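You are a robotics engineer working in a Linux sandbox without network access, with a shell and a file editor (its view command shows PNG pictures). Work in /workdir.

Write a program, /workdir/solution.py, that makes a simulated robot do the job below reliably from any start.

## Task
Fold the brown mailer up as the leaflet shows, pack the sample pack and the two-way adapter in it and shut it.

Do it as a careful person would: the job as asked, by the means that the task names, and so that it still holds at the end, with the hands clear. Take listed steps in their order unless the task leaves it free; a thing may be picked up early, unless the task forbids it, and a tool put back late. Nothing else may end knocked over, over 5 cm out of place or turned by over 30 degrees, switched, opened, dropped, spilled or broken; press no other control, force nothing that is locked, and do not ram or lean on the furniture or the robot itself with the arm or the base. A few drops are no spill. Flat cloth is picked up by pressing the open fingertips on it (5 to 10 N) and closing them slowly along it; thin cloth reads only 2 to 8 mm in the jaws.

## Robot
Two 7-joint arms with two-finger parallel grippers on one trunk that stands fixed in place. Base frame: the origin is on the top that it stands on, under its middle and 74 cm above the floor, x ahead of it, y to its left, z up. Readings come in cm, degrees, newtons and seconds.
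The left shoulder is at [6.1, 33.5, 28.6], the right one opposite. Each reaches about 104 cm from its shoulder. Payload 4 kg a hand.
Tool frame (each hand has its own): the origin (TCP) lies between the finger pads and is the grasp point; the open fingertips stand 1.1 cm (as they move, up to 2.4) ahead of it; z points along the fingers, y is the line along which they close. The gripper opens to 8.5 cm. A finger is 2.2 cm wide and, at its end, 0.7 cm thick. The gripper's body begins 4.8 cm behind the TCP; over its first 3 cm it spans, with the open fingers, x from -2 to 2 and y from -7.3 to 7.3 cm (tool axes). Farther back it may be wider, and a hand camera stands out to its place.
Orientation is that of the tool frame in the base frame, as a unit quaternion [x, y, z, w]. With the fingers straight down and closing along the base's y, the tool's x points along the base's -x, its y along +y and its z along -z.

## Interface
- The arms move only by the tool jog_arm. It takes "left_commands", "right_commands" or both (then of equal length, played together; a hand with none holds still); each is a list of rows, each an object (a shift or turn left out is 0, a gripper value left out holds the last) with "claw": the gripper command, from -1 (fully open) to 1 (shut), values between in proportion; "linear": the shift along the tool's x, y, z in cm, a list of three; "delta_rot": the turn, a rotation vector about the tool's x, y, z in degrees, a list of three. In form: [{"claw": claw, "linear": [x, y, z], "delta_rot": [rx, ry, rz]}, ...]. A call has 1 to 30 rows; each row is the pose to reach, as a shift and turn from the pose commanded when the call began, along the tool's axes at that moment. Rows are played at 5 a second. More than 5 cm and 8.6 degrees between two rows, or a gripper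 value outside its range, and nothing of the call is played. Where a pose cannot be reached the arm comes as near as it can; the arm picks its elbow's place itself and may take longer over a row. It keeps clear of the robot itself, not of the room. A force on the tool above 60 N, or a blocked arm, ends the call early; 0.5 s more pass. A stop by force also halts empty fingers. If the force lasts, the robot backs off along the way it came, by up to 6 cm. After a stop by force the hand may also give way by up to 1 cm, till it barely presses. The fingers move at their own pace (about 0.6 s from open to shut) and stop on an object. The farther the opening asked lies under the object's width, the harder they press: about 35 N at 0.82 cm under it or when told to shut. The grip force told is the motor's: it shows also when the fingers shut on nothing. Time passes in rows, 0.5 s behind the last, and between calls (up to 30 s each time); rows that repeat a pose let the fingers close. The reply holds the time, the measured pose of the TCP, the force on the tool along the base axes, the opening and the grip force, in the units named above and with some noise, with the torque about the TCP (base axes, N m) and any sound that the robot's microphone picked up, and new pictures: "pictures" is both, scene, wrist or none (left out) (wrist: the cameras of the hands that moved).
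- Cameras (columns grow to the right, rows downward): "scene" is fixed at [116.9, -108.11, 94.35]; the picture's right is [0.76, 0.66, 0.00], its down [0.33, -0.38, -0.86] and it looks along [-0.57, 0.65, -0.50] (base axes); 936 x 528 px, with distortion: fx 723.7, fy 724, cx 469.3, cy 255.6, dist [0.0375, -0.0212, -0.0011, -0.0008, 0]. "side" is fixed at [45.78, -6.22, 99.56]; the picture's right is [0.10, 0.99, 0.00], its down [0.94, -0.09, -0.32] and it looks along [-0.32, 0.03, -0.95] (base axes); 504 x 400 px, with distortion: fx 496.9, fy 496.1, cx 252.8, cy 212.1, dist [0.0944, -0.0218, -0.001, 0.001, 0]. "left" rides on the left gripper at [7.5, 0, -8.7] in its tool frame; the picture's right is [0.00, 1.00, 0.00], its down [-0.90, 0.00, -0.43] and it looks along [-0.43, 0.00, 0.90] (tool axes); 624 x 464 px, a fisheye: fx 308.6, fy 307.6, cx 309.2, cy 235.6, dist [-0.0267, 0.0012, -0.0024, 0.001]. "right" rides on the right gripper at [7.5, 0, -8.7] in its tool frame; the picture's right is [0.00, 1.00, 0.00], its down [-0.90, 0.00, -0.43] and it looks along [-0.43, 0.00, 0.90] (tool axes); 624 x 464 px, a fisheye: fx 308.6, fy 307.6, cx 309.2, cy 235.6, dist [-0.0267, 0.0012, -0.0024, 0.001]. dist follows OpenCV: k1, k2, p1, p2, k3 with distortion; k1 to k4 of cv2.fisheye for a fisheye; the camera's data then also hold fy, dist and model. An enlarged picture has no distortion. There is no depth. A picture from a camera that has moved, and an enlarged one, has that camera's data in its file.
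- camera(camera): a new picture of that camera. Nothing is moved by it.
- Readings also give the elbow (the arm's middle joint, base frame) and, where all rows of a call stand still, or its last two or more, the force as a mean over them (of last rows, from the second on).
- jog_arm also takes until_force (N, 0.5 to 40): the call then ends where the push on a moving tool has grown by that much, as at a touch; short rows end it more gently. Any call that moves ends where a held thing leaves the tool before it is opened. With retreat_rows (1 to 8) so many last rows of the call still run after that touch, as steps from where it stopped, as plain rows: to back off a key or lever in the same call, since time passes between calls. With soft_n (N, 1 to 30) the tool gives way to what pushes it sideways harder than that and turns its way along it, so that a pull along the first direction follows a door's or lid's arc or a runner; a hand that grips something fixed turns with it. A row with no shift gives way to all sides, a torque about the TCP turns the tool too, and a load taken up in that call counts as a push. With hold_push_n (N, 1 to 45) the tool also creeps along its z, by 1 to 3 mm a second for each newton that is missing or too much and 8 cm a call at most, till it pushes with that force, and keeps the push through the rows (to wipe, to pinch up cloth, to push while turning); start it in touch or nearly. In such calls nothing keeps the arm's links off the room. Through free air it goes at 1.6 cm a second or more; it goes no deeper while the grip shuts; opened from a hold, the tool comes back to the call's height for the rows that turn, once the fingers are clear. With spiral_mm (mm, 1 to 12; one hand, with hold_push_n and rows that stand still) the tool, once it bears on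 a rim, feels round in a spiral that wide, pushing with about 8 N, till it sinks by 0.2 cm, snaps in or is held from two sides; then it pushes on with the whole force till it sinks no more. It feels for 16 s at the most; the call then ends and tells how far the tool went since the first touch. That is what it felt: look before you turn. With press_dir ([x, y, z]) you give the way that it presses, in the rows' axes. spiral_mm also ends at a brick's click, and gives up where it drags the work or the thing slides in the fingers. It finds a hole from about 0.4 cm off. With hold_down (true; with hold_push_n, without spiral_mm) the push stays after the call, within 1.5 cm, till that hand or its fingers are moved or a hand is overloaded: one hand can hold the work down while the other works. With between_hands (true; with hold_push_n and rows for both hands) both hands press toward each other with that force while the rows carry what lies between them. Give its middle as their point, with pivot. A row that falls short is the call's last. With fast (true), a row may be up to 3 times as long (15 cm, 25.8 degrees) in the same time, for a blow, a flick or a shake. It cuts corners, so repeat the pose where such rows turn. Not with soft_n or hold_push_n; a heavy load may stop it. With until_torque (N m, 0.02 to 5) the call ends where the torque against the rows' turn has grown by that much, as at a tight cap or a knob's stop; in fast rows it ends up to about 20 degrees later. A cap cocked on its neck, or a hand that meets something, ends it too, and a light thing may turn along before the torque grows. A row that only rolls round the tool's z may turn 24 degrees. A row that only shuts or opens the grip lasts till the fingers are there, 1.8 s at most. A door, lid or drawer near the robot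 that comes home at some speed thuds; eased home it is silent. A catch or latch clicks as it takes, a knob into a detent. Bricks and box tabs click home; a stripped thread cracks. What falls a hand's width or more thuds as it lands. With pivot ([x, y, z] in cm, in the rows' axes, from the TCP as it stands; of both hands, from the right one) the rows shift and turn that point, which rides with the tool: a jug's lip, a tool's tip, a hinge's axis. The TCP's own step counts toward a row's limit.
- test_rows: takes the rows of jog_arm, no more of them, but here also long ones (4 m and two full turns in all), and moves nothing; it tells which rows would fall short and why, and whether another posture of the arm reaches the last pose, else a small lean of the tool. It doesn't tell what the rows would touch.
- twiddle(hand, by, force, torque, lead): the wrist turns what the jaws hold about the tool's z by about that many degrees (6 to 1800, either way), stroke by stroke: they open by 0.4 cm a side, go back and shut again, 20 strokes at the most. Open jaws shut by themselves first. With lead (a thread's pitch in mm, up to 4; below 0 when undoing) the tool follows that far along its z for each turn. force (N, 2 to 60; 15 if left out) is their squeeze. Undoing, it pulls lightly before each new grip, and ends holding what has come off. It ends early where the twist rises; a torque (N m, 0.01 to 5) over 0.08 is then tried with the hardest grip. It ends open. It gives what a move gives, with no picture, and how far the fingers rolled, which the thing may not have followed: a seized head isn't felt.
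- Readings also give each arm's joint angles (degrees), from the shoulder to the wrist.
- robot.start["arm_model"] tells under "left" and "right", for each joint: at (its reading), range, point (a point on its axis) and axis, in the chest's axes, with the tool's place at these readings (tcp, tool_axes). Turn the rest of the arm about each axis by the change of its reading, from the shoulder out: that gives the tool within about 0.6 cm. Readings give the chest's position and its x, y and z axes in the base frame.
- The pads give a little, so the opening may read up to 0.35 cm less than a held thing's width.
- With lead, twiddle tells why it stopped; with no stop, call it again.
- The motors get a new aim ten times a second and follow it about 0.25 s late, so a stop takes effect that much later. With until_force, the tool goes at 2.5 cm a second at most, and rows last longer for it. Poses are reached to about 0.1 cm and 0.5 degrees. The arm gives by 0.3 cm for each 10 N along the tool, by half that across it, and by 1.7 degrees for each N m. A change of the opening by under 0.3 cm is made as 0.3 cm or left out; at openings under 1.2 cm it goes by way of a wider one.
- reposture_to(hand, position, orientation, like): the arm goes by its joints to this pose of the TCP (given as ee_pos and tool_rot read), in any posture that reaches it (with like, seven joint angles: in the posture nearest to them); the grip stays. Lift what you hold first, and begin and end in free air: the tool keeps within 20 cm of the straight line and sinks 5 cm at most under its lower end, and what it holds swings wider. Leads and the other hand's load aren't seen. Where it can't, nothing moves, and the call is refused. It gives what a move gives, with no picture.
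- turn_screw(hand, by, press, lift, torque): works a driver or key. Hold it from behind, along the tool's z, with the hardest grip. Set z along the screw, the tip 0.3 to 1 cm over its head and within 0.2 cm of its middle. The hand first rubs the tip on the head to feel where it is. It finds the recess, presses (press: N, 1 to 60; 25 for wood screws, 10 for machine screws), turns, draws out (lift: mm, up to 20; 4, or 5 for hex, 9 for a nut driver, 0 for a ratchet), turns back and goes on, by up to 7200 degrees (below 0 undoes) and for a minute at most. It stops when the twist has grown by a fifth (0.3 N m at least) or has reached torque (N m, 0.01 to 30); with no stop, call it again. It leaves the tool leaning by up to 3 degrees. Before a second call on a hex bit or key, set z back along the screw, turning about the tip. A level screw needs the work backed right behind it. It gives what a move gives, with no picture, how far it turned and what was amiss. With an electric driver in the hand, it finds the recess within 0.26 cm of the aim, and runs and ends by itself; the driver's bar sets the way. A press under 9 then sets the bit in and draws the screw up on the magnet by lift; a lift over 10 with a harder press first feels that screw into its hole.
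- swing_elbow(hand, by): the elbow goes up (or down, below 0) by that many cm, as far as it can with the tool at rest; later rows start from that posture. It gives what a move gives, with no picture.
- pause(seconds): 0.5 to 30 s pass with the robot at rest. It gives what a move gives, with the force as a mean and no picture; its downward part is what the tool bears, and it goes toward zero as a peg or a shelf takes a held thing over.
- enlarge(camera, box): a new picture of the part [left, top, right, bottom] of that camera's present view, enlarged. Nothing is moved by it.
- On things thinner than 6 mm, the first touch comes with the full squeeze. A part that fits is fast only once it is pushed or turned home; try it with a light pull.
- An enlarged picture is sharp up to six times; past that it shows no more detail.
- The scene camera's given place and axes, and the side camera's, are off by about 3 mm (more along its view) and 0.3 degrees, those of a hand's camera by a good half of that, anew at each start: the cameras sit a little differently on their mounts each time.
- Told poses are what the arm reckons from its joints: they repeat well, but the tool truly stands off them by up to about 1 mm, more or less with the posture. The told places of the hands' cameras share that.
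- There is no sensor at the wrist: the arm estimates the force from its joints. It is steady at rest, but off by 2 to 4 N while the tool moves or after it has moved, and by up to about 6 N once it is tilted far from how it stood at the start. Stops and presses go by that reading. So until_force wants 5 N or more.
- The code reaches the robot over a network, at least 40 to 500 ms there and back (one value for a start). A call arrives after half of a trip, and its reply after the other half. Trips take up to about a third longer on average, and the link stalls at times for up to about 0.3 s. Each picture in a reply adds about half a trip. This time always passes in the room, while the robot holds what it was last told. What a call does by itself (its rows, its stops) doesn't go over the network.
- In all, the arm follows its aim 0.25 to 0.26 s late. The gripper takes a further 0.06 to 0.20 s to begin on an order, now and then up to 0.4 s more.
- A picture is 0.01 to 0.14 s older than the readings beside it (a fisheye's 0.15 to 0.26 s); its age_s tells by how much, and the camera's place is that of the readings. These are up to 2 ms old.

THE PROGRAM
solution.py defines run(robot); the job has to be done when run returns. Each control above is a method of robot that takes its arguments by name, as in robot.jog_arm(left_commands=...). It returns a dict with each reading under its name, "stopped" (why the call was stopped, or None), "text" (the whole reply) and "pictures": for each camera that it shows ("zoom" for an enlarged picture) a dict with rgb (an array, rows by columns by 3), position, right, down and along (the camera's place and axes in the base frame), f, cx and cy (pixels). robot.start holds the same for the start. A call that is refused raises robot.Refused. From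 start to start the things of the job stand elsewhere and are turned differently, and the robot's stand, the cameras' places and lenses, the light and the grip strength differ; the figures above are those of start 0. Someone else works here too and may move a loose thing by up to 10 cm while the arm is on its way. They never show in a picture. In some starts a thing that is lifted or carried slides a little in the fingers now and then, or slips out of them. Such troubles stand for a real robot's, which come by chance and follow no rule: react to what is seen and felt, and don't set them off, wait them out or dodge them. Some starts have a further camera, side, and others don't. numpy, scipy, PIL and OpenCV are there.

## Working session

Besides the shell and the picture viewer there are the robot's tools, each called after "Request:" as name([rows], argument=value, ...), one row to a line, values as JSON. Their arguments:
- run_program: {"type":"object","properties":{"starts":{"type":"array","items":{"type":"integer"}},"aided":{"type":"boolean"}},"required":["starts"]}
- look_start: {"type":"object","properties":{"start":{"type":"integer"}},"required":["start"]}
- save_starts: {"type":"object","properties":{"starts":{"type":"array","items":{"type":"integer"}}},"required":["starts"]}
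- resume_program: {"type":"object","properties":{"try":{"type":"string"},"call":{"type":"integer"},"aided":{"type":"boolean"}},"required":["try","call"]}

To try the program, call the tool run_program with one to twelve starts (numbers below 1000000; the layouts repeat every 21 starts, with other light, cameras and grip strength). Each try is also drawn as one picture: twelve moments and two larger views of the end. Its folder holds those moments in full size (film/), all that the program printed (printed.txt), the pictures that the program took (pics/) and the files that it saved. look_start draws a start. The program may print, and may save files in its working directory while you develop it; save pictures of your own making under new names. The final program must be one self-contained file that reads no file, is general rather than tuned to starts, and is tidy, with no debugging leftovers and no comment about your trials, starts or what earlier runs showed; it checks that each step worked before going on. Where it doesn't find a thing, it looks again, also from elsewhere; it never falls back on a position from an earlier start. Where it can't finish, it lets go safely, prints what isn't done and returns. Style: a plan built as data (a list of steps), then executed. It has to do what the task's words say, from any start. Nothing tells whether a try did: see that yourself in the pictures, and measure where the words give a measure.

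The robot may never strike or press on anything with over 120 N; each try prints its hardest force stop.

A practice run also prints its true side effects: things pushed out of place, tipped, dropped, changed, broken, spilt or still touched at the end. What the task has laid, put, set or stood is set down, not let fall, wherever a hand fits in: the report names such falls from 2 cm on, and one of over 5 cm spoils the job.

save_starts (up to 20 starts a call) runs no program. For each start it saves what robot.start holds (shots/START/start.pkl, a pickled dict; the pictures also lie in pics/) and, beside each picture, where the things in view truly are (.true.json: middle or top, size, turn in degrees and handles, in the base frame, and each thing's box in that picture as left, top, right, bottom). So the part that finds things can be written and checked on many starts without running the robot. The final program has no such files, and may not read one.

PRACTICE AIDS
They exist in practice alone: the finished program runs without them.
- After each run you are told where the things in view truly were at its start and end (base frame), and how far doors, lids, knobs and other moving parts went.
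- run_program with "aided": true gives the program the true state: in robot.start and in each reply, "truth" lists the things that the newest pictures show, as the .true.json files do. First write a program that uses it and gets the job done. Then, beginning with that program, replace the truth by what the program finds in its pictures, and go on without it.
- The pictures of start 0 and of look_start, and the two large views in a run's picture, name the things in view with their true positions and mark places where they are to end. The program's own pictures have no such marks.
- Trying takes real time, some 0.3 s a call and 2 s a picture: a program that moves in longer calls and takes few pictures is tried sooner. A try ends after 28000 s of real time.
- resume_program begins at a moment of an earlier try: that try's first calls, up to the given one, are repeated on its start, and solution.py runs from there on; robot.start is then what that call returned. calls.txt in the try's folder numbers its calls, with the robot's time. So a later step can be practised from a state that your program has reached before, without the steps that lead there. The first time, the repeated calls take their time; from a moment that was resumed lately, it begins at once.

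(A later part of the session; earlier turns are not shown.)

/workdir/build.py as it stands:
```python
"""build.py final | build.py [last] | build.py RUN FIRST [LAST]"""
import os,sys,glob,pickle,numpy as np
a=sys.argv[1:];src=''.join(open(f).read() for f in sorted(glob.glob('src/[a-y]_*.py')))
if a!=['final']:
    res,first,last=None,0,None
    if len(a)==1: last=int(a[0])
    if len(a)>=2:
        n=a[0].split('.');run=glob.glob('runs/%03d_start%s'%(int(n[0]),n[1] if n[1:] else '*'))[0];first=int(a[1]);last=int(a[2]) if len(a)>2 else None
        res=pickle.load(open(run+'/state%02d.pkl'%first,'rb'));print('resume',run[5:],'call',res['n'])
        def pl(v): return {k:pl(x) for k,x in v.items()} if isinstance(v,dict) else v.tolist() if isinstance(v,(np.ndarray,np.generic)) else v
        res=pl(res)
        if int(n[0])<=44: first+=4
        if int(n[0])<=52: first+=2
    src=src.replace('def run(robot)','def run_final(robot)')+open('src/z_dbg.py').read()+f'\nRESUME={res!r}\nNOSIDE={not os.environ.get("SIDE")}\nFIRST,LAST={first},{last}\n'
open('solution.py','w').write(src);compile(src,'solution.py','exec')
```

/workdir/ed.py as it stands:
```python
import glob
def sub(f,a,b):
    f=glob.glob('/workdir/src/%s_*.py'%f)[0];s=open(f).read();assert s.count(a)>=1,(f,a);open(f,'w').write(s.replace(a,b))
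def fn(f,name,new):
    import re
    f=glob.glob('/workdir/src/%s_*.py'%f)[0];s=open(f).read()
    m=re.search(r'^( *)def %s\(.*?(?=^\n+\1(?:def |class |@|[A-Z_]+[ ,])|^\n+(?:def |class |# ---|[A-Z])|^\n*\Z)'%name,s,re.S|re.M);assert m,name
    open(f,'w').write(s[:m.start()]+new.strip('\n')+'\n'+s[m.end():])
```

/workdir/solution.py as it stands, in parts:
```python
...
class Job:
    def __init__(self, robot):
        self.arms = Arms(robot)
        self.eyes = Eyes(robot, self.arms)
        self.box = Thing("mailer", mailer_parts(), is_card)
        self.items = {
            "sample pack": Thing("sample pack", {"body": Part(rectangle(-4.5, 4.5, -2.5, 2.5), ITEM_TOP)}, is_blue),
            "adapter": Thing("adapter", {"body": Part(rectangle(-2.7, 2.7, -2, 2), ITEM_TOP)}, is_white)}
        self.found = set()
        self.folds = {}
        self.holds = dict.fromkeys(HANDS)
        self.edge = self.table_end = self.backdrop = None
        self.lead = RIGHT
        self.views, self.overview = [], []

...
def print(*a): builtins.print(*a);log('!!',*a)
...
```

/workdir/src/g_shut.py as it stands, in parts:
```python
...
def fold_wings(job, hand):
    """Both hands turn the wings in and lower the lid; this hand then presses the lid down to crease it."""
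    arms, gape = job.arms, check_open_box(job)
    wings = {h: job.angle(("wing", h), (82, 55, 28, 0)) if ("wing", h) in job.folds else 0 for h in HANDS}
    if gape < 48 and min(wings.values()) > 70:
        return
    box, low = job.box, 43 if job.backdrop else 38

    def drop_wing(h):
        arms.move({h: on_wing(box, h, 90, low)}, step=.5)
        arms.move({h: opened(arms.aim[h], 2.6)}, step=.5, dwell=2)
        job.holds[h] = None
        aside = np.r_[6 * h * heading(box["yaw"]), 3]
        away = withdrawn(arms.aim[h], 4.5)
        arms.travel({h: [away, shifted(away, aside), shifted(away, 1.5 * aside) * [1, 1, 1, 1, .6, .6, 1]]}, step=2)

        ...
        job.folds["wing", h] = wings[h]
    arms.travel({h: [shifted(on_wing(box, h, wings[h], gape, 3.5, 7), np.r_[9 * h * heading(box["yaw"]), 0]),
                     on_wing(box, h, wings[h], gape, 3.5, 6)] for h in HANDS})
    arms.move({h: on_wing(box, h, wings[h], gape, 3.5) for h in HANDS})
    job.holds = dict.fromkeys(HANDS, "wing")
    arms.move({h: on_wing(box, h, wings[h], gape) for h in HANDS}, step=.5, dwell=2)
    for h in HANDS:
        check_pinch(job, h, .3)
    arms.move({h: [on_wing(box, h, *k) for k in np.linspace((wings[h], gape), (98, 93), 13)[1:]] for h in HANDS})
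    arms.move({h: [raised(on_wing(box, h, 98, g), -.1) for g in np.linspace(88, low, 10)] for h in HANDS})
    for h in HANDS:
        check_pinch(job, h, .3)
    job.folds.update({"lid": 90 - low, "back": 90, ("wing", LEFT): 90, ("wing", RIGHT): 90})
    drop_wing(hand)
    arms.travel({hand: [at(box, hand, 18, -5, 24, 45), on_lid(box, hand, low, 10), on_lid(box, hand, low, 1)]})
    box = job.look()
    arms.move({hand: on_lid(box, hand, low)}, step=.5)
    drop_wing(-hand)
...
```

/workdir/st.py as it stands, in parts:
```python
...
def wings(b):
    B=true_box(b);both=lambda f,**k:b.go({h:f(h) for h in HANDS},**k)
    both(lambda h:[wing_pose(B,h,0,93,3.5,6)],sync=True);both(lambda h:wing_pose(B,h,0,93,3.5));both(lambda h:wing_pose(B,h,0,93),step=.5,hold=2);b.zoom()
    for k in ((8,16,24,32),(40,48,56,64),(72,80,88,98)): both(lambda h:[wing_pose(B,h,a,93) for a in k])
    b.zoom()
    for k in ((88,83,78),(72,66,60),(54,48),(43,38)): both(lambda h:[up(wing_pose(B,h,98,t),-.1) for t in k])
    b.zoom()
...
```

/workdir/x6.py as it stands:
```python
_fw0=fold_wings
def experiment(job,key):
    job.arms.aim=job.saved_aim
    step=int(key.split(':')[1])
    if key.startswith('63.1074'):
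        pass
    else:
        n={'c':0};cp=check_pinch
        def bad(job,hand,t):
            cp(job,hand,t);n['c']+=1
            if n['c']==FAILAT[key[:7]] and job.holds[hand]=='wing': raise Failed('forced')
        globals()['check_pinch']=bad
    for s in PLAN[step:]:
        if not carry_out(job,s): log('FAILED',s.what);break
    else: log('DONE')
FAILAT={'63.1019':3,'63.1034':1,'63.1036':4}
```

Request:
resume_program(try="063_start1034", call=393, aided=true)

```text
start 1034: the program ran to its end; ended at 559 s after 92 calls; force stops 0; side effects: none; picture: runs/066_start1034/film.png
truly, at the start (base frame, cm): brown mailer middle [22.9, 9.8, 0.2], turned 96.0 degrees; sample pack middle [18.3, -32.8, 1.0], turned -106.0 degrees; brown mailer inside top [22.5, 9.8, 0.3], turned 96.0 degrees; two-way adapter middle [24.3, 39.9, 1.0], turned 58.0 degrees; brown mailer left front ear middle [33.0, -0.8, 0.2], turned to -0.0 degrees (shut 90.0, open 0.0); brown mailer front wall middle [31.9, 10.7, 0.2], turned to 0.0 degrees (shut 90.0, open 0.0); brown mailer left outer wall middle [24.2, -2.6, 0.2], turned to -0.0 degrees (shut 90.0, open 0.0); brown mailer left wall top middle [24.6, -6.1, 0.2], turned to 0.0 degrees (shut 90.0, open 0.0); brown mailer left inner wall middle [24.9, -9.5, 0.2], turned to 0.0 degrees (shut 90.0, open 0.0); brown mailer left back ear middle [15.3, -2.7, 0.2], turned to 0.0 degrees (shut 90.0, open 0.0); brown mailer right front ear middle [30.6, 22.3, 0.2], turned to -0.0 degrees (shut 90.0, open 0.0); brown mailer back wall middle [13.9, 8.9, 0.2], turned to -0.0 degrees (shut 90.0, open 0.0); brown mailer right inner wall middle [21.0, 29.1, 0.2], turned to 0.0 degrees (shut 90.0, open 0.0); brown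 mailer right outer wall middle [21.7, 22.2, 0.2], turned to -0.0 degrees (shut 90.0, open 0.0); brown mailer right wall top middle [21.3, 25.7, 0.2], turned to 0.0 degrees (shut 90.0, open 0.0); brown mailer left lid wing middle [6.1, -2.5, 0.2], turned to 0.0 degrees (shut 90.0, open 0.0)
truly, at the end (base frame, cm): brown mailer middle [28.6, -0.1, 0.2], turned 91.0 degrees; sample pack middle [29.3, -3.5, 1.3], turned -177.0 degrees; brown mailer inside top [28.2, -0.1, 0.3], turned 91.0 degrees; two-way adapter middle [29.7, 3.6, 1.3], turned -2.0 degrees; brown mailer right wall top middle [28.5, 8.9, 6.4], turned to 92.5 degrees (shut 90.0, open 0.0); brown mailer left wall top middle [28.8, -9.1, 6.4], turned to 93.2 degrees (shut 90.0, open 0.0); brown mailer right outer wall middle [28.4, 9.2, 3.3], turned to 89.6 degrees (shut 90.0, open 0.0); brown mailer left outer wall middle [28.8, -9.5, 3.3], turned to 89.6 degrees (shut 90.0, open 0.0); brown mailer right lid wing middle [28.3, 8.1, 4.0], turned to 89.0 degrees (shut 90.0, open 0.0); brown mailer left lid wing middle [28.6, -8.4, 4.0], turned to 87.9 degrees (shut 90.0, open 0.0); brown mailer right front ear middle [31.8, 8.9, 3.2], turned to 89.5 degrees (shut 90.0, open 0.0); brown mailer left front ear middle [32.1, -9.1, 3.2], turned to 89.5 degrees (shut 90.0, open 0.0); brown mailer right inner wall middle [28.5, 8.5, 3.3], turned to 86.8 degrees (shut 90.0, open 0.0); brown mailer left inner wall middle [28.7, -8.8, 3.3], turned to 87.1 degrees (shut 90.0, open 0.0); brown mailer left back ear middle [25.5, -9.2, 3.2], turned to 89.5 degrees (shut 90.0, open 0.0); brown mailer right back ear middle [25.2, 8.8, 3.2], turned to 89.5 degrees (shut 90.0, open 0.0)
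truly, parts that move: brown mailer left front ear turns from 90 (shut) to 0 (open) degrees: -0 at the start, -57.4 to 150.1 on the way, 89.5 at the end; brown mailer front wall turns from 90 (shut) to 0 (open) degrees: 0 at the start, 0 to 154.7 on the way, 89.2 at the end; brown mailer left outer wall turns from 90 (shut) to 0 (open) degrees: -0 at the start, -0 to 90.4 on the way, 89.6 at the end; brown mailer left wall top turns from 90 (shut) to 0 (open) degrees: 0 at the start, 0 to 98.5 on the way, 93.2 at the end; brown mailer left inner wall turns from 90 (shut) to 0 (open) degrees: 0 at the start, 0 to 112.6 on the way, 87.1 at the end; brown mailer left back ear turns from 90 (shut) to 0 (open) degrees: 0 at the start, 0 to 146 on the way, 89.5 at the end; brown mailer right front ear turns from 90 (shut) to 0 (open) degrees: -0 at the start, -57.4 to 149.1 on the way, 89.5 at the end; brown mailer back wall turns from 90 (shut) to 0 (open) degrees: -0 at the start, -0 to 91.3 on the way, 90.1 at the end
Trouble with 'fold the lid's wings in': forced.
```

```bash
cd /workdir && python3 sm.py 64 65 66; python3 sm.py 64 s 22 22; python3 sm.py 65 s 22 22; python3 sm.py 66 s 22 22
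```

```text
064_start1074 worst err (0.1, '3') min support (0.84, '13')
  lid0 lid63 lid49 tk60 lid90 tk90
  [24] DONE
065_start1019 worst err (0.15, '12') min support (0.85, '2')
  lid-1 lid31(37.9) WL82(87.2) WR82(87.0) lid62 lid49 tk58 lid90 tk90
  [22] !! Trouble with 'fold the lid's wings in': forced.
  [24] DONE
066_start1034 worst err (0.18, '5') min support (0.8, '3')
  lid1 lid1 WL0 WR0 lid64 lid48 tk61 lid90 tk90
  [22] !! Trouble with 'fold the lid's wings in': forced.
  [24] DONE
== 22 fold the lid's wings in [[19, 11, -6], [46, 13, 18]] #421 t0
L 1 #424 s0.85 err -0.03,-0.04,0.0
A lid 0.4 true None
L 2 #427 take_wall<set_box_back s0.84 err -0.02,-0.04,0.2
. #428 t510 pinch_wall<take_wall fw=89 bw=90 feL=90 OL=90 TL=94 IL=86 feR=90 beR=90 OR=90 TR=93 IR=86 b@[32.6,2.3,0.2] 103/0 s@[33.0,-0.9,1.3] 16/0 t@[32.2,5.9,1.3] 11/0
L 3 #434 set_box_back<check_open_box s0.89 err -0.07,-0.07,0.1
. #435 t516 slide_held<set_box_back b@[30.0,0.1,0.3] 90/1 s@[29.8,-3.0,1.5] 3/1 t@[30.5,3.6,1.4] -2/1
. #436 t518 let_go<set_box_back s@[29.8,-3.0,1.3] 3/0
. #438 t522 clear<set_box_back beL=90
L 4 #441 set_box_back<check_open_box s0.86 err -0.08,-0.04,-0.1
. #446 t530 fold_wings b@[29.8,0.1,0.2] 90/0 s@[29.5,-3.0,1.3] 3/0 t@[30.3,3.6,1.3] -2/0
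. #447 t535 fold_wings lid=-3 WL=97 WR=98 b@[29.6,0.0,0.2] 89/0 s@[29.3,-3.1,1.3] 3/0
. #448 t538 fold_wings lid=51 s@[29.5,-3.1,1.3] 3/0
. #449 t539 drop_wing<fold_wings WL=90
. #450 t540 drop_wing<fold_wings WL=88 b@[29.4,-0.1,0.2] 90/0
. #451 t543 drop_wing<fold_wings bw=91
L 5 #455 fold_wings s0.92 err -0.01,0.04,0.6
. #457 t551 drop_wing<fold_wings WR=90 b@[29.0,-0.1,0.2] 90/0 s@[29.1,-3.2,1.3] 3/0 t@[30.0,3.4,1.3] -2/0
. #458 t553 drop_wing<fold_wings WR=88
. #459 t555 drop_wing<fold_wings lid=49
. #460 t559 fold_wings lid=88
. #461 t562 fold_wings lid=65
L 6 #465 s0.92 err -0.03,0.05,0.1
A lid 63.3 true 64.7
== 22 fold the lid's wings in [[49, 9, 22], [29, 9, -1]] #407 t0
L 1 #410 s0.89 err 0.09,0.00,0.3
A lid -0.7 true None
. #413 t648 fold_wings feL=90 beL=90 OL=90 TL=94 IL=86 feR=90 beR=90 OR=90 TR=92 IR=87 b@[29.8,-0.1,0.2] 90/0 s@[29.7,-3.2,1.3] -178/0 t@[28.8,3.5,1.3] 177/0
. #415 t652 fold_wings b@[29.6,-0.1,0.2] 90/0 s@[29.5,-3.2,1.3] -178/0
. #416 t657 fold_wings lid=-3 WL=98 WR=97 t@[28.5,3.5,1.3] 178/0
. #417 t660 fold_wings LF(1,-7,3)w0.3 RF(-3,-1,6)w0.3 lid=51 b@[29.4,-0.1,0.2] 91/0 t@[28.7,3.5,1.3] 178/0
!! Trouble with 'fold the lid's wings in': forced.
. #418 t662 let_go<back_off LF(0,-6,3)w2.8 WL=88
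. #419 t663 let_go<back_off LF(2,-6,2)w2.8 fw=89
. #420 t669 retire<back_off bw=91
. #421 t671 let_go<back_off lid=38 WR=87
L 2 #426 s0.85 err 0.07,0.04,-0.5 lid-38
A lid 31.3 true 37.9
L 3 #429 s0.87 err 0.07,0.05,-0.5 lid-6
A WL 82.0 true 87.2
L 4 #432 s0.91 err 0.07,0.04,-0.5
A WR 82.4 true 87.0
. #436 t693 fold_wings lid=28 WL=83 WR=83
. #437 t696 fold_wings LF(2,-6,1)w0.3 
. #438 t699 fold_wings lid=11 WL=98 WR=97 b@[31.1,0.0,2.5] 91/18 s@[30.8,-3.1,3.6] -177/18 t@[29.8,3.5,3.3] 178/18
. #439 t702 fold_wings LF(1,-8,4)w0.3 RF(-1,-0,6)w0.3 lid=47 b@[29.3,-0.1,0.2] 91/0 s@[29.4,-3.2,1.3] -178/0 t@[28.3,3.5,1.3] 178/0
. #440 t703 drop_wing<fold_wings LF(3,-6,2)w0.3 WL=90
. #441 t705 drop_wing<fold_wings WL=88
L 5 #446 fold_wings s0.95 err 0.06,-0.04,0.2
. #448 t718 drop_wing<fold_wings WR=90
. #451 t728 fold_wings LF(3,-1,6)w0.0 lid=86
. #452 t730 fold_wings lid=63
L 6 #456 s0.93 err 0.09,-0.03,-0.1
A lid 62.3 true 63.0
== 22 fold the lid's wings in [[25, 9, -6], [51, 9, 24]] #393 t0
L 1 #396 s0.90 err -0.03,-0.08,0.1
A lid 0.6 true None
. #399 t447 fold_wings feL=90 beL=90 OL=90 TL=94 IL=86 feR=90 beR=90 OR=90 TR=93 IR=87 b@[30.0,0.1,0.2] 90/0 s@[30.1,-3.2,1.3] -177/0 t@[30.5,3.8,1.3] -2/0
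. #401 t450 fold_wings b@[29.7,0.1,0.2] 90/0
!! Trouble with 'fold the lid's wings in': forced.
. #402 t452 let_go<back_off s@[29.9,-3.2,1.3] -177/0
. #403 t453 let_go<back_off bw=89 t@[30.3,3.8,1.3] -2/0
L 2 #410 s0.93 err 0.06,-0.05,-0.5
A lid 1.2 true 0.5
L 3 #413 s0.80 err 0.03,-0.06,-0.7
A WL 0.5 true 0.4
L 4 #416 s0.89 err 0.03,-0.08,-0.6
A WR 0.1 true -0.5
. #421 t468 fold_wings b@[29.4,0.1,0.2] 90/0 s@[29.7,-3.2,1.3] -177/0 t@[30.1,3.8,1.3] -2/0
. #422 t474 fold_wings lid=-3 WL=97 WR=98 b@[29.2,0.0,0.2] 90/0 s@[29.4,-3.3,1.3] -177/0 t@[29.9,3.7,1.3] -3/0
. #423 t476 fold_wings lid=51 b@[29.0,0.1,0.2] 90/0 s@[29.6,-3.3,1.3] -177/0 t@[30.1,3.8,1.3] -2/0
. #424 t477 drop_wing<fold_wings WL=90
. #425 t479 drop_wing<fold_wings WL=88
. #426 t482 drop_wing<fold_wings fw=89 bw=91
L 5 #430 fold_wings s0.95 err 0.02,-0.18,-0.5
. #432 t489 drop_wing<fold_wings WR=90 b@[28.5,-0.2,0.2] 90/0 s@[29.2,-3.6,1.3] -177/0 t@[29.7,3.5,1.3] -2/0
. #433 t491 drop_wing<fold_wings WR=88
. #435 t497 fold_wings lid=88
. #436 t499 fold_wings lid=65
L 6 #440 s0.92 err -0.02,-0.03,-0.2
A lid 64.3 true 64.7
```

```bash
cd /workdir && cat > e1.py <<'EOF'
from ed import *
sub('g','''    box, low = job.box, 43 if job.backdrop else 38
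''','''    box, high, low = job.box, 93 if min(wings.values()) < 70 else gape, 43 if job.backdrop else 38
''')
sub('g','''(98, 93), 13)''','''(98, high), 13)''')
sub('g','''np.linspace(88, low, 10)''','''np.linspace(high - 5, low, 10)''')
EOF
PYTHONPATH=. python3 e1.py && python3 xb.py x6.py 63.1019:22:0
```

```text
resume 063_start1019 call 407 t 640.0
```

Request:
resume_program(try="063_start1019", call=407, aided=true)

```text
start 1019: the program ran to its end; ended at 812 s after 94 calls; force stops 0; side effects: none; picture: runs/067_start1019/film.png
truly, at the start (base frame, cm): brown mailer middle [19.4, 7.9, 0.2], turned 85.0 degrees; sample pack middle [19.5, -40.5, 1.0], turned 122.0 degrees; brown mailer inside top [19.0, 7.9, 0.3], turned 85.0 degrees; two-way adapter middle [22.9, 39.0, 1.0], turned 111.0 degrees; brown mailer right front ear middle [29.2, 18.7, 0.2], turned to -0.0 degrees (shut 90.0, open 0.0); brown mailer left front ear middle [27.3, -4.4, 0.2], turned to -0.0 degrees (shut 90.0, open 0.0); brown mailer right inner wall middle [21.0, 27.2, 0.2], turned to 0.0 degrees (shut 90.0, open 0.0); brown mailer front wall middle [28.4, 7.1, 0.2], turned to 0.0 degrees (shut 90.0, open 0.0); brown mailer right wall top middle [20.7, 23.8, 0.2], turned to 0.0 degrees (shut 90.0, open 0.0); brown mailer right outer wall middle [20.4, 20.4, 0.2], turned to -0.0 degrees (shut 90.0, open 0.0); brown mailer left outer wall middle [18.3, -4.6, 0.2], turned to -0.0 degrees (shut 90.0, open 0.0); brown mailer left wall top middle [18.0, -8.0, 0.2], turned to 0.0 degrees (shut 90.0, open 0.0); brown mailer left inner wall middle [17.7, -11.4, 0.2], turned to 0.0 degrees (shut 90.0, open 0.0); brown mailer right back ear middle [11.5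, 20.2, 0.2], turned to 0.0 degrees (shut 90.0, open 0.0)
truly, at the end (base frame, cm): brown mailer middle [29.4, -0.1, 0.2], turned 91.0 degrees; sample pack middle [29.6, -3.2, 1.3], turned -177.0 degrees; brown mailer inside top [29.0, -0.1, 0.3], turned 91.0 degrees; two-way adapter middle [28.8, 3.4, 1.3], turned 178.0 degrees; brown mailer left wall top middle [29.6, -9.1, 6.4], turned to 93.1 degrees (shut 90.0, open 0.0); brown mailer right wall top middle [29.2, 8.9, 6.4], turned to 93.0 degrees (shut 90.0, open 0.0); brown mailer left lid wing middle [29.4, -8.4, 4.0], turned to 87.9 degrees (shut 90.0, open 0.0); brown mailer left outer wall middle [29.6, -9.4, 3.3], turned to 89.6 degrees (shut 90.0, open 0.0); brown mailer right outer wall middle [29.2, 9.3, 3.3], turned to 89.6 degrees (shut 90.0, open 0.0); brown mailer right lid wing middle [29.0, 8.1, 4.0], turned to 89.0 degrees (shut 90.0, open 0.0); brown mailer left inner wall middle [29.6, -8.8, 3.3], turned to 87.3 degrees (shut 90.0, open 0.0); brown mailer right inner wall middle [29.2, 8.5, 3.3], turned to 86.3 degrees (shut 90.0, open 0.0); brown mailer lid middle [29.2, -0.1, 6.4], turned to 91.2 degrees (shut 90.0, open 0.0); brown mailer tuck flap middle [34.9, 0.0, 3.5], turned to 88.3 degrees (shut 90.0, open 0.0); brown mailer front wall middle [35.3, 0.0, 3.3], turned to 89.5 degrees (shut 90.0, open 0.0); brown mailer back wall middle [23.4, -0.2, 3.3], turned to 89.6 degrees (shut 90.0, open 0.0)
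truly, parts that move: brown mailer right front ear turns from 90 (shut) to 0 (open) degrees: -0 at the start, -0 to 89.5 on the way, 89.5 at the end; brown mailer left front ear turns from 90 (shut) to 0 (open) degrees: -0 at the start, -0 to 89.5 on the way, 89.5 at the end; brown mailer right inner wall turns from 90 (shut) to 0 (open) degrees: 0 at the start, 0 to 86.3 on the way, 86.3 at the end; brown mailer front wall turns from 90 (shut) to 0 (open) degrees: 0 at the start, 0 to 91.3 on the way, 89.5 at the end; brown mailer right wall top turns from 90 (shut) to 0 (open) degrees: 0 at the start, 0 to 93.6 on the way, 93 at the end; brown mailer right outer wall turns from 90 (shut) to 0 (open) degrees: -0 at the start, -0 to 89.6 on the way, 89.6 at the end; brown mailer left outer wall turns from 90 (shut) to 0 (open) degrees: -0 at the start, -0 to 90.4 on the way, 89.6 at the end; brown mailer left wall top turns from 90 (shut) to 0 (open) degrees: 0 at the start, 0 to 93.1 on the way, 93.1 at the end
Trouble with 'fold the lid's wings in': forced.
```

```bash
cd /workdir && python3 sm.py 67 s 22 22 | sed -n 8,22p; cat > e1.py <<'EOF'
from ed import *
sub('d','''        self.edge = self.table_end = self.backdrop = None
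''','''        self.edge = self.table_end = np.inf
        self.backdrop = None
''')
EOF
PYTHONPATH=. python3 e1.py && python3 build.py final && python3 -m pyflakes solution.py 2>&1 | head; wc solution.py; python3 - <<'EOF'
import ast,re
s=open('/workdir/solution.py').read();t=ast.parse(s)
names=[n.name for n in ast.walk(t) if isinstance(n,(ast.FunctionDef,ast.ClassDef))]+[x.id for n in t.body if isinstance(n,ast.Assign) for tg in n.targets for x in ast.walk(tg) if isinstance(x,ast.Name)]
for n in names:
    if len(re.findall(r'\b'+n+r'\b',s))<2: print('unused',n)
print(max(map(len,s.split('\n'))))
for n in ast.walk(t):
    if isinstance(n,ast.FunctionDef):
        used={x.id for x in ast.walk(n) if isinstance(x,ast.Name) and isinstance(x.ctx,ast.Load)}
        for a in n.args.args:
            if a.arg not in used and a.arg!='self': print('unused arg',n.name,a.arg)
        for x in ast.walk(n):
            if isinstance(x,ast.Name) and isinstance(x.ctx,ast.Store) and x.id not in used and x.id!='_': print('unused var',n.name,x.id)
EOF
grep -n "^# ---" -B3 solution.py | head -60
```

```text
. #418 t662 let_go<back_off LF(2,-7,2)w2.8 WL=88 s@[29.5,-3.3,1.3] -178/0 t@[28.7,3.4,1.3] 178/0
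. #419 t663 let_go<back_off LF(-0,-6,1)w2.8 fw=89
. #420 t668 retire<back_off bw=91 b@[29.4,-0.2,0.2] 91/0
. #421 t670 let_go<back_off lid=27 WL=82 WR=83
L 2 #426 s0.85 err 0.06,0.02,-0.5 lid-27
A lid 26.9 true 26.9
L 3 #429 s0.92 err 0.06,0.03,-0.5
A WL 82.0 true 82.2
L 4 #432 s0.91 err 0.06,0.03,-0.5
A WR 82.7 true 82.6
. #435 t691 fold_wings LF(1,-6,1)w3.5 
. #437 t695 fold_wings LF(2,-8,-0)w0.3 
. #438 t698 fold_wings LF(1,-6,1)w0.3 WL=98 WR=98
. #439 t701 fold_wings LF(2,-8,6)w0.3 RF(-0,2,6)w0.3 lid=51 t@[28.9,3.4,1.3] 177/0
. #440 t702 drop_wing<fold_wings LF(2,-9,5)w0.3 WL=90
python3.13: No module named pyflakes
 2104 11861 94505 solution.py
unused run
unused __getitem__
119
28-        raise Failed(complaint)
29-
30-
31:# ---------------------------------------------------------------- geometry
--
88-    return np.array([6.0, 33.0 * hand, 28.6])
89-
90-
91:# ---------------------------------------------------------------- the things' shapes and colours
--
228-        return [key] + [k for child, p in self.parts.items() if p.parent == key for k in self.branch(child)]
229-
230-
231:# ---------------------------------------------------------------- seeing
--
522-            view.develop(self.gains[view.name])
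523-
524-
525:# ---------------------------------------------------------------- moving
--
744-        self.reading = self.robot.pause(seconds=seconds)
745-
746-
747:# ---------------------------------------------------------------- what is known of the job
--
895-    arms.travel({hand: withdrawn(arms.aim[hand], distance)})
896-
897-
898:# ---------------------------------------------------------------- finding everything
--
933-    clear(job, *HANDS)
934-
935-
936:# ---------------------------------------------------------------- folding the walls and ears
--
1336-        clear(job, hand)
1337-
1338-
1339:# ---------------------------------------------------------------- rolling the side walls
--
1536-
1537-
1538-
1539:# ---------------------------------------------------------------- finding a way round the mailer
--
1622-            arms.travel({hand: hover(job, hand)})
1623-
1624-
1625:# ---------------------------------------------------------------- packing
--
1900-    retire(job)
1901-    require(item and is_packed(job, item), f"the {name} is not in the box")
1902-
1903:# ---------------------------------------------------------------- shutting the lid
--
2028-    require(job.angle("tuck", (90, 60, 30)) > 75, "the tuck flap is outside")
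2029-
2030-
2031:# ---------------------------------------------------------------- the plan
```

```bash
cd /workdir && python3 - <<'EOF'
s=open('build.py').read()
s=s.replace("import os,sys,glob","import re,os,sys,glob").replace("if a!=['final']:","src=re.sub(r'\\n+(# -{20,})',r'\\n\\n\\n\\1',src).rstrip('\\n')+'\\n'\nif a!=['final']:")
open('build.py','w').write(s)
EOF
python3 build.py final && cp -r src src_068 && cp solution.py final_068.py && grep -c "" solution.py
```

```text
2104
```

Request:
run_program(starts=[2015,2020,2007,2013,2001,2010,2019,2000,2002,2004,2009,2012], aided=false)

```text
start 2015: the program ran to its end; ended at 566 s after 492 calls; force stops 0; side effects: none; picture: runs/068_start2015/film.png
truly, at the start (base frame, cm): brown mailer middle [23.4, 14.7, 0.2], turned 68.0 degrees; sample pack middle [11.7, -16.7, 1.0], turned 111.0 degrees; brown mailer inside top [23.0, 14.9, 0.3], turned 68.0 degrees; two-way adapter middle [17.1, 38.8, 1.0], turned 63.0 degrees; brown mailer left front ear middle [27.4, 0.6, 0.2], turned to -0.0 degrees (shut 90.0, open 0.0); brown mailer front wall middle [31.8, 11.4, 0.2], turned to 0.0 degrees (shut 90.0, open 0.0); brown mailer left outer wall middle [18.7, 3.1, 0.2], turned to -0.0 degrees (shut 90.0, open 0.0); brown mailer left wall top middle [17.5, -0.1, 0.2], turned to 0.0 degrees (shut 90.0, open 0.0); brown mailer right front ear middle [36.0, 22.2, 0.2], turned to -0.0 degrees (shut 90.0, open 0.0); brown mailer left inner wall middle [16.2, -3.3, 0.2], turned to 0.0 degrees (shut 90.0, open 0.0); brown mailer right outer wall middle [28.0, 26.3, 0.2], turned to -0.0 degrees (shut 90.0, open 0.0); brown mailer left back ear middle [10.8, 7.2, 0.2], turned to 0.0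 degrees (shut 90.0, open 0.0); brown mailer back wall middle [15.0, 18.1, 0.2], turned to -0.0 degrees (shut 90.0, open 0.0); brown mailer right wall top middle [29.3, 29.6, 0.2], turned to 0.0 degrees (shut 90.0, open 0.0); brown mailer right inner wall middle [30.6, 32.8, 0.2], turned to 0.0 degrees (shut 90.0, open 0.0); brown mailer right back ear middle [19.4, 28.8, 0.2], turned to 0.0 degrees (shut 90.0, open 0.0)
truly, at the end (base frame, cm): brown mailer middle [29.0, -0.1, 0.2], turned 91.0 degrees; sample pack middle [29.4, -3.4, 1.3], turned 2.0 degrees; brown mailer inside top [28.6, -0.1, 0.3], turned 91.0 degrees; two-way adapter middle [30.2, 3.5, 1.3], turned -1.0 degrees; brown mailer left wall top middle [29.1, -9.1, 6.4], turned to 93.8 degrees (shut 90.0, open 0.0); brown mailer right wall top middle [28.8, 8.9, 6.4], turned to 93.1 degrees (shut 90.0, open 0.0); brown mailer left lid wing middle [28.9, -8.4, 4.1], turned to 88.0 degrees (shut 90.0, open 0.0); brown mailer right outer wall middle [28.8, 9.2, 3.3], turned to 89.6 degrees (shut 90.0, open 0.0); brown mailer left outer wall middle [29.1, -9.5, 3.3], turned to 89.6 degrees (shut 90.0, open 0.0); brown mailer right lid wing middle [28.7, 8.1, 4.0], turned to 89.0 degrees (shut 90.0, open 0.0); brown mailer right front ear middle [32.2, 8.9, 3.2], turned to 89.5 degrees (shut 90.0, open 0.0); brown mailer left front ear middle [32.4, -9.1, 3.2], turned to 89.5 degrees (shut 90.0, open 0.0); brown mailer left inner wall middle [29.1, -8.8, 3.3], turned to 86.5 degrees (shut 90.0, open 0.0); brown mailer right inner wall middle [28.8, 8.5, 3.3], turned to 86.3 degrees (shut 90.0, open 0.0); brown mailer left back ear middle [25.8, -9.2, 3.2], turned to 89.5 degrees (shut 90.0, open 0.0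); brown mailer right back ear middle [25.5, 8.8, 3.2], turned to 89.5 degrees (shut 90.0, open 0.0)
truly, parts that move: brown mailer left front ear turns from 90 (shut) to 0 (open) degrees: -0 at the start, -50.4 to 145.9 on the way, 89.5 at the end; brown mailer front wall turns from 90 (shut) to 0 (open) degrees: 0 at the start, 0 to 152.7 on the way, 89.1 at the end; brown mailer left outer wall turns from 90 (shut) to 0 (open) degrees: -0 at the start, -0 to 90.5 on the way, 89.6 at the end; brown mailer left wall top turns from 90 (shut) to 0 (open) degrees: 0 at the start, 0 to 98.1 on the way, 93.8 at the end; brown mailer right front ear turns from 90 (shut) to 0 (open) degrees: -0 at the start, -50.4 to 151.2 on the way, 89.5 at the end; brown mailer left inner wall turns from 90 (shut) to 0 (open) degrees: 0 at the start, 0 to 111.5 on the way, 86.5 at the end; brown mailer right outer wall turns from 90 (shut) to 0 (open) degrees: -0 at the start, -0 to 90.4 on the way, 89.6 at the end; brown mailer left back ear turns from 90 (shut) to 0 (open) degrees: 0 at the start, 0 to 144.9 on the way, 89.5 at the end
The mailer is folded, packed and shut.

start 2020: the program ran to its end; ended at 663 s after 498 calls; force stops 0; side effects: none; picture: runs/068_start2020/film.png
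truly, at the start (base frame, cm): brown mailer middle [30.2, 6.9, 0.2], turned 79.0 degrees; sample pack middle [3.9, -17.0, 1.0], turned -143.0 degrees; brown mailer inside top [29.8, 7.0, 0.3], turned 79.0 degrees; two-way adapter middle [26.9, 44.1, 1.0], turned -84.0 degrees; brown mailer left front ear middle [36.7, -6.2, 0.2], turned to -0.0 degrees (shut 90.0, open 0.0); brown mailer front wall middle [39.0, 5.2, 0.2], turned to 0.0 degrees (shut 90.0, open 0.0); brown mailer left outer wall middle [27.8, -5.4, 0.2], turned to -0.0 degrees (shut 90.0, open 0.0); brown mailer left wall top middle [27.2, -8.8, 0.2], turned to 0.0 degrees (shut 90.0, open 0.0); brown mailer left inner wall middle [26.5, -12.2, 0.2], turned to 0.0 degrees (shut 90.0, open 0.0); brown mailer left back ear middle [19.2, -2.9, 0.2], turned to 0.0 degrees (shut 90.0, open 0.0); brown mailer back wall middle [21.2, 8.6, 0.2], turned to -0.0 degrees (shut 90.0, open 0.0); brown mailer right front ear middle [41.1, 16.6, 0.2], turned to -0.0 degrees (shut 90.0, open 0.0); brown mailer right outer wall middle [32.5, 19.2, 0.2], turned to -0.0 degrees (shut 90.0, open 0.0); brown mailer right wall top middle [33.1, 22.6, 0.2], turned to 0.0 degrees (shut 90.0, open 0.0); brown mailer left lid wing middle [10.5, -0.1, 0.2], turned to 0.0 degrees (shut 90.0, open 0.0); brown mailer right back ear middle [23.6, 20.0, 0.2], turned to 0.0 degrees (shut 90.0, open 0.0)
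truly, at the end (base frame, cm): brown mailer middle [29.1, -0.1, 0.2], turned 90.0 degrees; sample pack middle [29.4, -3.3, 1.3], turned -179.0 degrees; brown mailer inside top [28.7, -0.1, 0.3], turned 90.0 degrees; two-way adapter middle [29.0, 3.5, 1.3], turned 180.0 degrees; brown mailer left wall top middle [29.2, -9.1, 6.4], turned to 93.6 degrees (shut 90.0, open 0.0); brown mailer right wall top middle [29.1, 8.9, 6.4], turned to 93.1 degrees (shut 90.0, open 0.0); brown mailer left lid wing middle [29.1, -8.4, 4.1], turned to 87.9 degrees (shut 90.0, open 0.0); brown mailer left outer wall middle [29.2, -9.5, 3.3], turned to 89.6 degrees (shut 90.0, open 0.0); brown mailer right lid wing middle [28.9, 8.1, 4.1], turned to 89.0 degrees (shut 90.0, open 0.0); brown mailer right outer wall middle [29.1, 9.3, 3.3], turned to 89.6 degrees (shut 90.0, open 0.0); brown mailer left front ear middle [32.5, -9.1, 3.2], turned to 89.5 degrees (shut 90.0, open 0.0); brown mailer right front ear middle [32.4, 8.9, 3.2], turned to 89.5 degrees (shut 90.0, open 0.0); brown mailer left inner wall middle [29.2, -8.8, 3.3], turned to 86.8 degrees (shut 90.0, open 0.0); brown mailer right inner wall middle [29.1, 8.5, 3.3], turned to 86.3 degrees (shut 90.0, open 0.0); brown mailer left back ear middle [25.9, -9.1, 3.2], turned to 89.5 degrees (shut 90.0, open 0.0); brown mailer right back ear middle [25.8, 8.9, 3.2], turned to 89.5 degrees (shut 90.0, open 0.0)
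truly, parts that move: brown mailer left front ear turns from 90 (shut) to 0 (open) degrees: -0 at the start, -55.5 to 147.6 on the way, 89.5 at the end; brown mailer front wall turns from 90 (shut) to 0 (open) degrees: 0 at the start, 0 to 154.2 on the way, 89.7 at the end; brown mailer left outer wall turns from 90 (shut) to 0 (open) degrees: -0 at the start, -0 to 90.5 on the way, 89.6 at the end; brown mailer left wall top turns from 90 (shut) to 0 (open) degrees: 0 at the start, 0 to 98.2 on the way, 93.6 at the end; brown mailer left inner wall turns from 90 (shut) to 0 (open) degrees: 0 at the start, 0 to 116.7 on the way, 86.8 at the end; brown mailer left back ear turns from 90 (shut) to 0 (open) degrees: 0 at the start, 0 to 145.9 on the way, 89.5 at the end; brown mailer back wall turns from 90 (shut) to 0 (open) degrees: -0 at the start, -0 to 91.3 on the way, 89.6 at the end; brown mailer right front ear turns from 90 (shut) to 0 (open) degrees: -0 at the start, -55.5 to 147.3 on the way, 89.5 at the end
The mailer is folded, packed and shut.

start 2007: the program ran to its end; ended at 865 s after 634 calls; force stops 0; side effects: none; picture: runs/068_start2007/film.png
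truly, at the start (base frame, cm): brown mailer middle [9.7, 15.8, 0.2], turned -98.0 degrees; sample pack middle [23.1, 41.3, 1.0], turned 149.0 degrees; brown mailer inside top [10.1, 15.7, 0.3], turned -98.0 degrees; two-way adapter middle [19.3, -28.5, 1.0], turned 157.0 degrees; leaflet middle [51.9, 10.2, 13.3], turned -92.0 degrees; brown mailer tuck flap middle [35.9, 12.1, 0.2], turned to -0.0 degrees (shut 90.0, open 0.0); brown mailer right lid wing middle [26.1, 2.8, 0.2], turned to 0.0 degrees (shut 90.0, open 0.0); brown mailer lid middle [27.5, 13.3, 0.2], turned to -0.0 degrees (shut 90.0, open 0.0); marker pen middle [47.0, 50.0, 0.9], turned -78.0 degrees; brown mailer right back ear middle [16.9, 3.0, 0.2], turned to 0.0 degrees (shut 90.0, open 0.0); fuse carton middle [58.5, 48.5, 4.5], turned -92.0 degrees; brown mailer left lid wing middle [29.0, 23.7, 0.2], turned to 0.0 degrees (shut 90.0, open 0.0); brown mailer back wall middle [18.7, 14.5, 0.2], turned to -0.0 degrees (shut 90.0, open 0.0); fuse carton middle [58.0, 41.0, 4.5], turned -85.0 degrees; fuse carton middle [58.0, 56.0, 4.5], turned -87.0 degrees; brown mailer left back ear middle [20.2, 26.0, 0.2], turned to 0.0 degrees (shut 90.0, open 0.0)
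truly, at the end (base frame, cm): brown mailer middle [22.1, -0.1, 0.2], turned 90.0 degrees; sample pack middle [21.9, 3.0, 1.3], turned 179.0 degrees; brown mailer inside top [21.7, -0.1, 0.3], turned 90.0 degrees; two-way adapter middle [22.6, -3.6, 1.3], turned -178.0 degrees; brown mailer right wall top middle [22.1, 9.0, 6.4], turned to 93.8 degrees (shut 90.0, open 0.0); brown mailer left wall top middle [22.1, -9.1, 6.4], turned to 92.8 degrees (shut 90.0, open 0.0); brown mailer right lid wing middle [16.1, 10.5, 12.3], turned to 0.1 degrees (shut 90.0, open 0.0); brown mailer left lid wing middle [16.1, -10.6, 12.3], turned to 0.5 degrees (shut 90.0, open 0.0); brown mailer left front ear middle [25.4, -9.1, 3.2], turned to 89.5 degrees (shut 90.0, open 0.0); brown mailer right front ear middle [25.5, 8.9, 3.2], turned to 89.5 degrees (shut 90.0, open 0.0); brown mailer right outer wall middle [22.1, 9.3, 3.3], turned to 89.6 degrees (shut 90.0, open 0.0); brown mailer left outer wall middle [22.1, -9.4, 3.3], turned to 89.6 degrees (shut 90.0, open 0.0); brown mailer left inner wall middle [22.1, -8.7, 3.3], turned to 86.6 degrees (shut 90.0, open 0.0); brown mailer right inner wall middle [22.1, 8.6, 3.3], turned to 85.5 degrees (shut 90.0, open 0.0); brown mailer right back ear middle [18.8, 9.0, 3.2], turned to 89.5 degrees (shut 90.0, open 0.0); brown mailer left back ear middle [18.8, -9.1, 3.2], turned to 89.5 degrees (shut 90.0, open 0.0)
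truly, parts that move: brown mailer tuck flap turns from 90 (shut) to 0 (open) degrees: -0 at the start, -0 to 0.2 on the way, 0.1 at the end; brown mailer right lid wing turns from 90 (shut) to 0 (open) degrees: 0 at the start, 0 to 0.2 on the way, 0.1 at the end; brown mailer lid turns from 90 (shut) to 0 (open) degrees: -0 at the start, -0 to 0.2 on the way, -0 at the end; brown mailer right back ear turns from 90 (shut) to 0 (open) degrees: 0 at the start, -0.1 to 146.4 on the way, 89.5 at the end; brown mailer left lid wing turns from 90 (shut) to 0 (open) degrees: 0 at the start, 0 to 0.7 on the way, 0.5 at the end; brown mailer back wall turns from 90 (shut) to 0 (open) degrees: -0 at the start, -0.2 to 89.3 on the way, 89.3 at the end; brown mailer left back ear turns from 90 (shut) to 0 (open) degrees: 0 at the start, 0 to 145 on the way, 89.5 at the end; brown mailer left outer wall turns from 90 (shut) to 0 (open) degrees: -0 at the start, -0 to 90.4 on the way, 89.6 at the end
Trouble with 'pack the adapter': the adapter is not in the box.
Trouble with 'pack the adapter': the adapter is not in sight.
Trouble with 'pack the adapter': the adapter is not in sight.
Trouble with 'pack the adapter': the adapter is not in sight.
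Trouble with 'pack the adapter': the adapter is not in sight.
Trouble with 'pack the adapter': the adapter is not in sight.
Not done: pack the adapter; fold the lid's wings in; crease the tuck flap; shut the lid.

start 2013: the program ran to its end; ended at 690 s after 586 calls; force stops 0; side effects: none; picture: runs/068_start2013/film.png
truly, at the start (base frame, cm): brown mailer middle [13.9, 12.7, 0.2], turned 106.0 degrees; sample pack middle [9.3, -15.4, 1.0], turned 31.0 degrees; brown mailer inside top [13.5, 12.6, 0.3], turned 106.0 degrees; two-way adapter middle [-0.8, 46.9, 1.0], turned -67.0 degrees; brown mailer left front ear middle [25.7, 3.9, 0.2], turned to -0.0 degrees (shut 90.0, open 0.0); brown mailer left wall top middle [18.2, -2.7, 0.2], turned to 0.0 degrees (shut 90.0, open 0.0); brown mailer left inner wall middle [19.2, -6.0, 0.2], turned to 0.0 degrees (shut 90.0, open 0.0); brown mailer front wall middle [22.6, 15.1, 0.2], turned to 0.0 degrees (shut 90.0, open 0.0); brown mailer left outer wall middle [17.3, 0.7, 0.2], turned to -0.0 degrees (shut 90.0, open 0.0); brown mailer left back ear middle [8.5, -0.9, 0.2], turned to 0.0 degrees (shut 90.0, open 0.0); brown mailer right front ear middle [19.4, 26.3, 0.2], turned to -0.0 degrees (shut 90.0, open 0.0); brown mailer back wall middle [5.2, 10.2, 0.2], turned to -0.0 degrees (shut 90.0, open 0.0); brown mailer right outer wall middle [10.6, 24.7, 0.2], turned to -0.0 degrees (shut 90.0, open 0.0)
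truly, at the end (base frame, cm): brown mailer middle [20.7, 0.1, 0.2], turned 90.0 degrees; sample pack middle [20.6, -3.0, 1.3], turned 2.0 degrees; brown mailer inside top [20.3, 0.1, 0.3], turned 90.0 degrees; two-way adapter middle [20.1, 3.7, 1.3], turned 179.0 degrees; brown mailer left wall top middle [20.7, -8.9, 6.4], turned to 93.7 degrees (shut 90.0, open 0.0); brown mailer right wall top middle [20.6, 9.2, 6.4], turned to 93.0 degrees (shut 90.0, open 0.0); brown mailer left front ear middle [24.0, -8.9, 3.2], turned to 89.5 degrees (shut 90.0, open 0.0); brown mailer right front ear middle [23.9, 9.2, 3.2], turned to 89.5 degrees (shut 90.0, open 0.0); brown mailer left outer wall middle [20.7, -9.2, 3.3], turned to 89.6 degrees (shut 90.0, open 0.0); brown mailer left lid wing middle [20.6, -8.1, 4.1], turned to 87.9 degrees (shut 90.0, open 0.0); brown mailer right outer wall middle [20.6, 9.5, 3.3], turned to 89.6 degrees (shut 90.0, open 0.0); brown mailer right lid wing middle [20.5, 8.4, 4.1], turned to 89.0 degrees (shut 90.0, open 0.0); brown mailer left inner wall middle [20.7, -8.6, 3.3], turned to 86.7 degrees (shut 90.0, open 0.0); brown mailer right inner wall middle [20.6, 8.8, 3.3], turned to 86.3 degrees (shut 90.0, open 0.0); brown mailer left back ear middle [17.4, -8.9, 3.2], turned to 89.5 degrees (shut 90.0, open 0.0); brown mailer right back ear middle [17.3, 9.1, 3.2], turned to 89.5 degrees (shut 90.0, open 0.0)
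truly, parts that move: brown mailer left front ear turns from 90 (shut) to 0 (open) degrees: -0 at the start, -43.8 to 147.8 on the way, 89.5 at the end; brown mailer left wall top turns from 90 (shut) to 0 (open) degrees: 0 at the start, 0 to 98.1 on the way, 93.7 at the end; brown mailer left inner wall turns from 90 (shut) to 0 (open) degrees: 0 at the start, 0 to 107.4 on the way, 86.7 at the end; brown mailer front wall turns from 90 (shut) to 0 (open) degrees: 0 at the start, 0 to 150.9 on the way, 89.7 at the end; brown mailer left outer wall turns from 90 (shut) to 0 (open) degrees: -0 at the start, -0 to 90.4 on the way, 89.6 at the end; brown mailer left back ear turns from 90 (shut) to 0 (open) degrees: 0 at the start, 0 to 145.1 on the way, 89.5 at the end; brown mailer right front ear turns from 90 (shut) to 0 (open) degrees: -0 at the start, -43.8 to 147.9 on the way, 89.5 at the end; brown mailer back wall turns from 90 (shut) to 0 (open) degrees: -0 at the start, -0.1 to 91.3 on the way, 89.6 at the end
The mailer is folded, packed and shut.

start 2001: the program ran to its end; ended at 622 s after 505 calls; force stops 0; side effects: none; picture: runs/068_start2001/film.png
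truly, at the start (base frame, cm): brown mailer middle [15.5, 6.4, 0.2], turned 88.0 degrees; sample pack middle [1.2, -20.9, 1.0], turned -21.0 degrees; brown mailer inside top [15.1, 6.4, 0.3], turned 88.0 degrees; two-way adapter middle [22.2, 32.4, 1.0], turned -163.0 degrees; brown mailer left front ear middle [23.9, -5.6, 0.2], turned to -0.0 degrees (shut 90.0, open 0.0); brown mailer front wall middle [24.5, 6.0, 0.2], turned to 0.0 degrees (shut 90.0, open 0.0); brown mailer right front ear middle [24.8, 17.6, 0.2], turned to -0.0 degrees (shut 90.0, open 0.0); brown mailer left outer wall middle [15.0, -6.1, 0.2], turned to -0.0 degrees (shut 90.0, open 0.0); brown mailer left wall top middle [14.8, -9.6, 0.2], turned to 0.0 degrees (shut 90.0, open 0.0); brown mailer left inner wall middle [14.7, -13.0, 0.2], turned to 0.0 degrees (shut 90.0, open 0.0); brown mailer right outer wall middle [16.0, 18.9, 0.2], turned to -0.0 degrees (shut 90.0, open 0.0); brown mailer right wall top middle [16.1, 22.3, 0.2], turned to 0.0 degrees (shut 90.0, open 0.0); brown mailer left back ear middle [6.1, -4.9, 0.2], turned to 0.0 degrees (shut 90.0, open 0.0); brown mailer back wall middle [6.4, 6.7, 0.2], turned to -0.0 degrees (shut 90.0, open 0.0); brown mailer right inner wall middle [16.2, 25.8, 0.2], turned to 0.0 degrees (shut 90.0, open 0.0)
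truly, at the end (base frame, cm): brown mailer middle [25.2, -0.1, 0.2], turned 91.0 degrees; sample pack middle [25.5, -3.4, 1.3], turned -178.0 degrees; brown mailer inside top [24.8, -0.1, 0.3], turned 91.0 degrees; two-way adapter middle [24.9, 3.5, 1.3], turned -180.0 degrees; brown mailer right wall top middle [25.0, 8.9, 6.4], turned to 92.9 degrees (shut 90.0, open 0.0); brown mailer left wall top middle [25.4, -9.1, 6.4], turned to 93.4 degrees (shut 90.0, open 0.0); brown mailer right front ear middle [28.3, 9.0, 3.2], turned to 89.5 degrees (shut 90.0, open 0.0); brown mailer left front ear middle [28.6, -9.1, 3.2], turned to 89.5 degrees (shut 90.0, open 0.0); brown mailer left lid wing middle [25.2, -8.4, 4.1], turned to 87.9 degrees (shut 90.0, open 0.0); brown mailer left outer wall middle [25.4, -9.5, 3.3], turned to 89.6 degrees (shut 90.0, open 0.0); brown mailer right outer wall middle [25.0, 9.2, 3.3], turned to 89.6 degrees (shut 90.0, open 0.0); brown mailer right lid wing middle [24.8, 8.1, 4.1], turned to 89.0 degrees (shut 90.0, open 0.0); brown mailer left inner wall middle [25.3, -8.8, 3.3], turned to 86.9 degrees (shut 90.0, open 0.0); brown mailer right inner wall middle [25.0, 8.5, 3.3], turned to 86.5 degrees (shut 90.0, open 0.0); brown mailer left back ear middle [22.0, -9.2, 3.2], turned to 89.5 degrees (shut 90.0, open 0.0); brown mailer right back ear middle [21.7, 8.8, 3.2], turned to 89.5 degrees (shut 90.0, open 0.0)
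truly, parts that move: brown mailer left front ear turns from 90 (shut) to 0 (open) degrees: -0 at the start, -57.4 to 149.2 on the way, 89.5 at the end; brown mailer front wall turns from 90 (shut) to 0 (open) degrees: 0 at the start, 0 to 154.7 on the way, 89.8 at the end; brown mailer right front ear turns from 90 (shut) to 0 (open) degrees: -0 at the start, -57.4 to 148.6 on the way, 89.5 at the end; brown mailer left outer wall turns from 90 (shut) to 0 (open) degrees: -0 at the start, -0 to 90.5 on the way, 89.6 at the end; brown mailer left wall top turns from 90 (shut) to 0 (open) degrees: 0 at the start, 0 to 94.7 on the way, 93.4 at the end; brown mailer left inner wall turns from 90 (shut) to 0 (open) degrees: 0 at the start, 0 to 115.3 on the way, 86.9 at the end; brown mailer right outer wall turns from 90 (shut) to 0 (open) degrees: -0 at the start, -0 to 90.4 on the way, 89.6 at the end; brown mailer right wall top turns from 90 (shut) to 0 (open) degrees: 0 at the start, 0 to 98.3 on the way, 92.9 at the end
The mailer is folded, packed and shut.

start 2010: the program ran to its end; ended at 738 s after 512 calls; force stops 0; side effects: none; picture: runs/068_start2010/film.png
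truly, at the start (base frame, cm): brown mailer middle [16.7, -12.4, 0.2], turned 65.0 degrees; sample pack middle [20.9, -39.9, 1.0], turned 133.0 degrees; brown mailer inside top [16.4, -12.3, 0.3], turned 65.0 degrees; two-way adapter middle [0.3, 23.7, 1.0], turned 88.0 degrees; brown mailer right front ear middle [29.7, -5.6, 0.2], turned to -0.0 degrees (shut 90.0, open 0.0); brown mailer front wall middle [24.9, -16.2, 0.2], turned to 0.0 degrees (shut 90.0, open 0.0); brown mailer right wall top middle [23.4, 2.1, 0.2], turned to 0.0 degrees (shut 90.0, open 0.0); brown mailer right inner wall middle [24.9, 5.2, 0.2], turned to 0.0 degrees (shut 90.0, open 0.0); brown mailer right outer wall middle [22.0, -1.1, 0.2], turned to -0.0 degrees (shut 90.0, open 0.0)
truly, at the end (base frame, cm): brown mailer middle [25.4, 0.1, 0.2], turned 89.0 degrees; sample pack middle [25.6, -3.1, 1.3], turned -179.0 degrees; brown mailer inside top [25.0, 0.1, 0.3], turned 89.0 degrees; two-way adapter middle [25.2, 3.8, 1.3], turned 178.0 degrees; brown mailer right wall top middle [25.6, 9.1, 6.4], turned to 93.8 degrees (shut 90.0, open 0.0); brown mailer left wall top middle [25.2, -8.9, 6.4], turned to 93.1 degrees (shut 90.0, open 0.0); brown mailer left front ear middle [28.5, -9.0, 3.2], turned to 89.5 degrees (shut 90.0, open 0.0); brown mailer right front ear middle [28.8, 9.1, 3.2], turned to 89.5 degrees (shut 90.0, open 0.0); brown mailer right outer wall middle [25.6, 9.5, 3.3], turned to 89.6 degrees (shut 90.0, open 0.0); brown mailer right lid wing middle [25.4, 8.4, 4.1], turned to 88.0 degrees (shut 90.0, open 0.0); brown mailer left outer wall middle [25.2, -9.2, 3.3], turned to 89.6 degrees (shut 90.0, open 0.0); brown mailer left lid wing middle [25.1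, -8.1, 4.1], turned to 89.0 degrees (shut 90.0, open 0.0); brown mailer right inner wall middle [25.6, 8.8, 3.3], turned to 86.5 degrees (shut 90.0, open 0.0); brown mailer left inner wall middle [25.2, -8.5, 3.3], turned to 86.2 degrees (shut 90.0, open 0.0); brown mailer right back ear middle [22.3, 9.2, 3.2], turned to 89.5 degrees (shut 90.0, open 0.0); brown mailer left back ear middle [21.9, -8.8, 3.2], turned to 89.5 degrees (shut 90.0, open 0.0)
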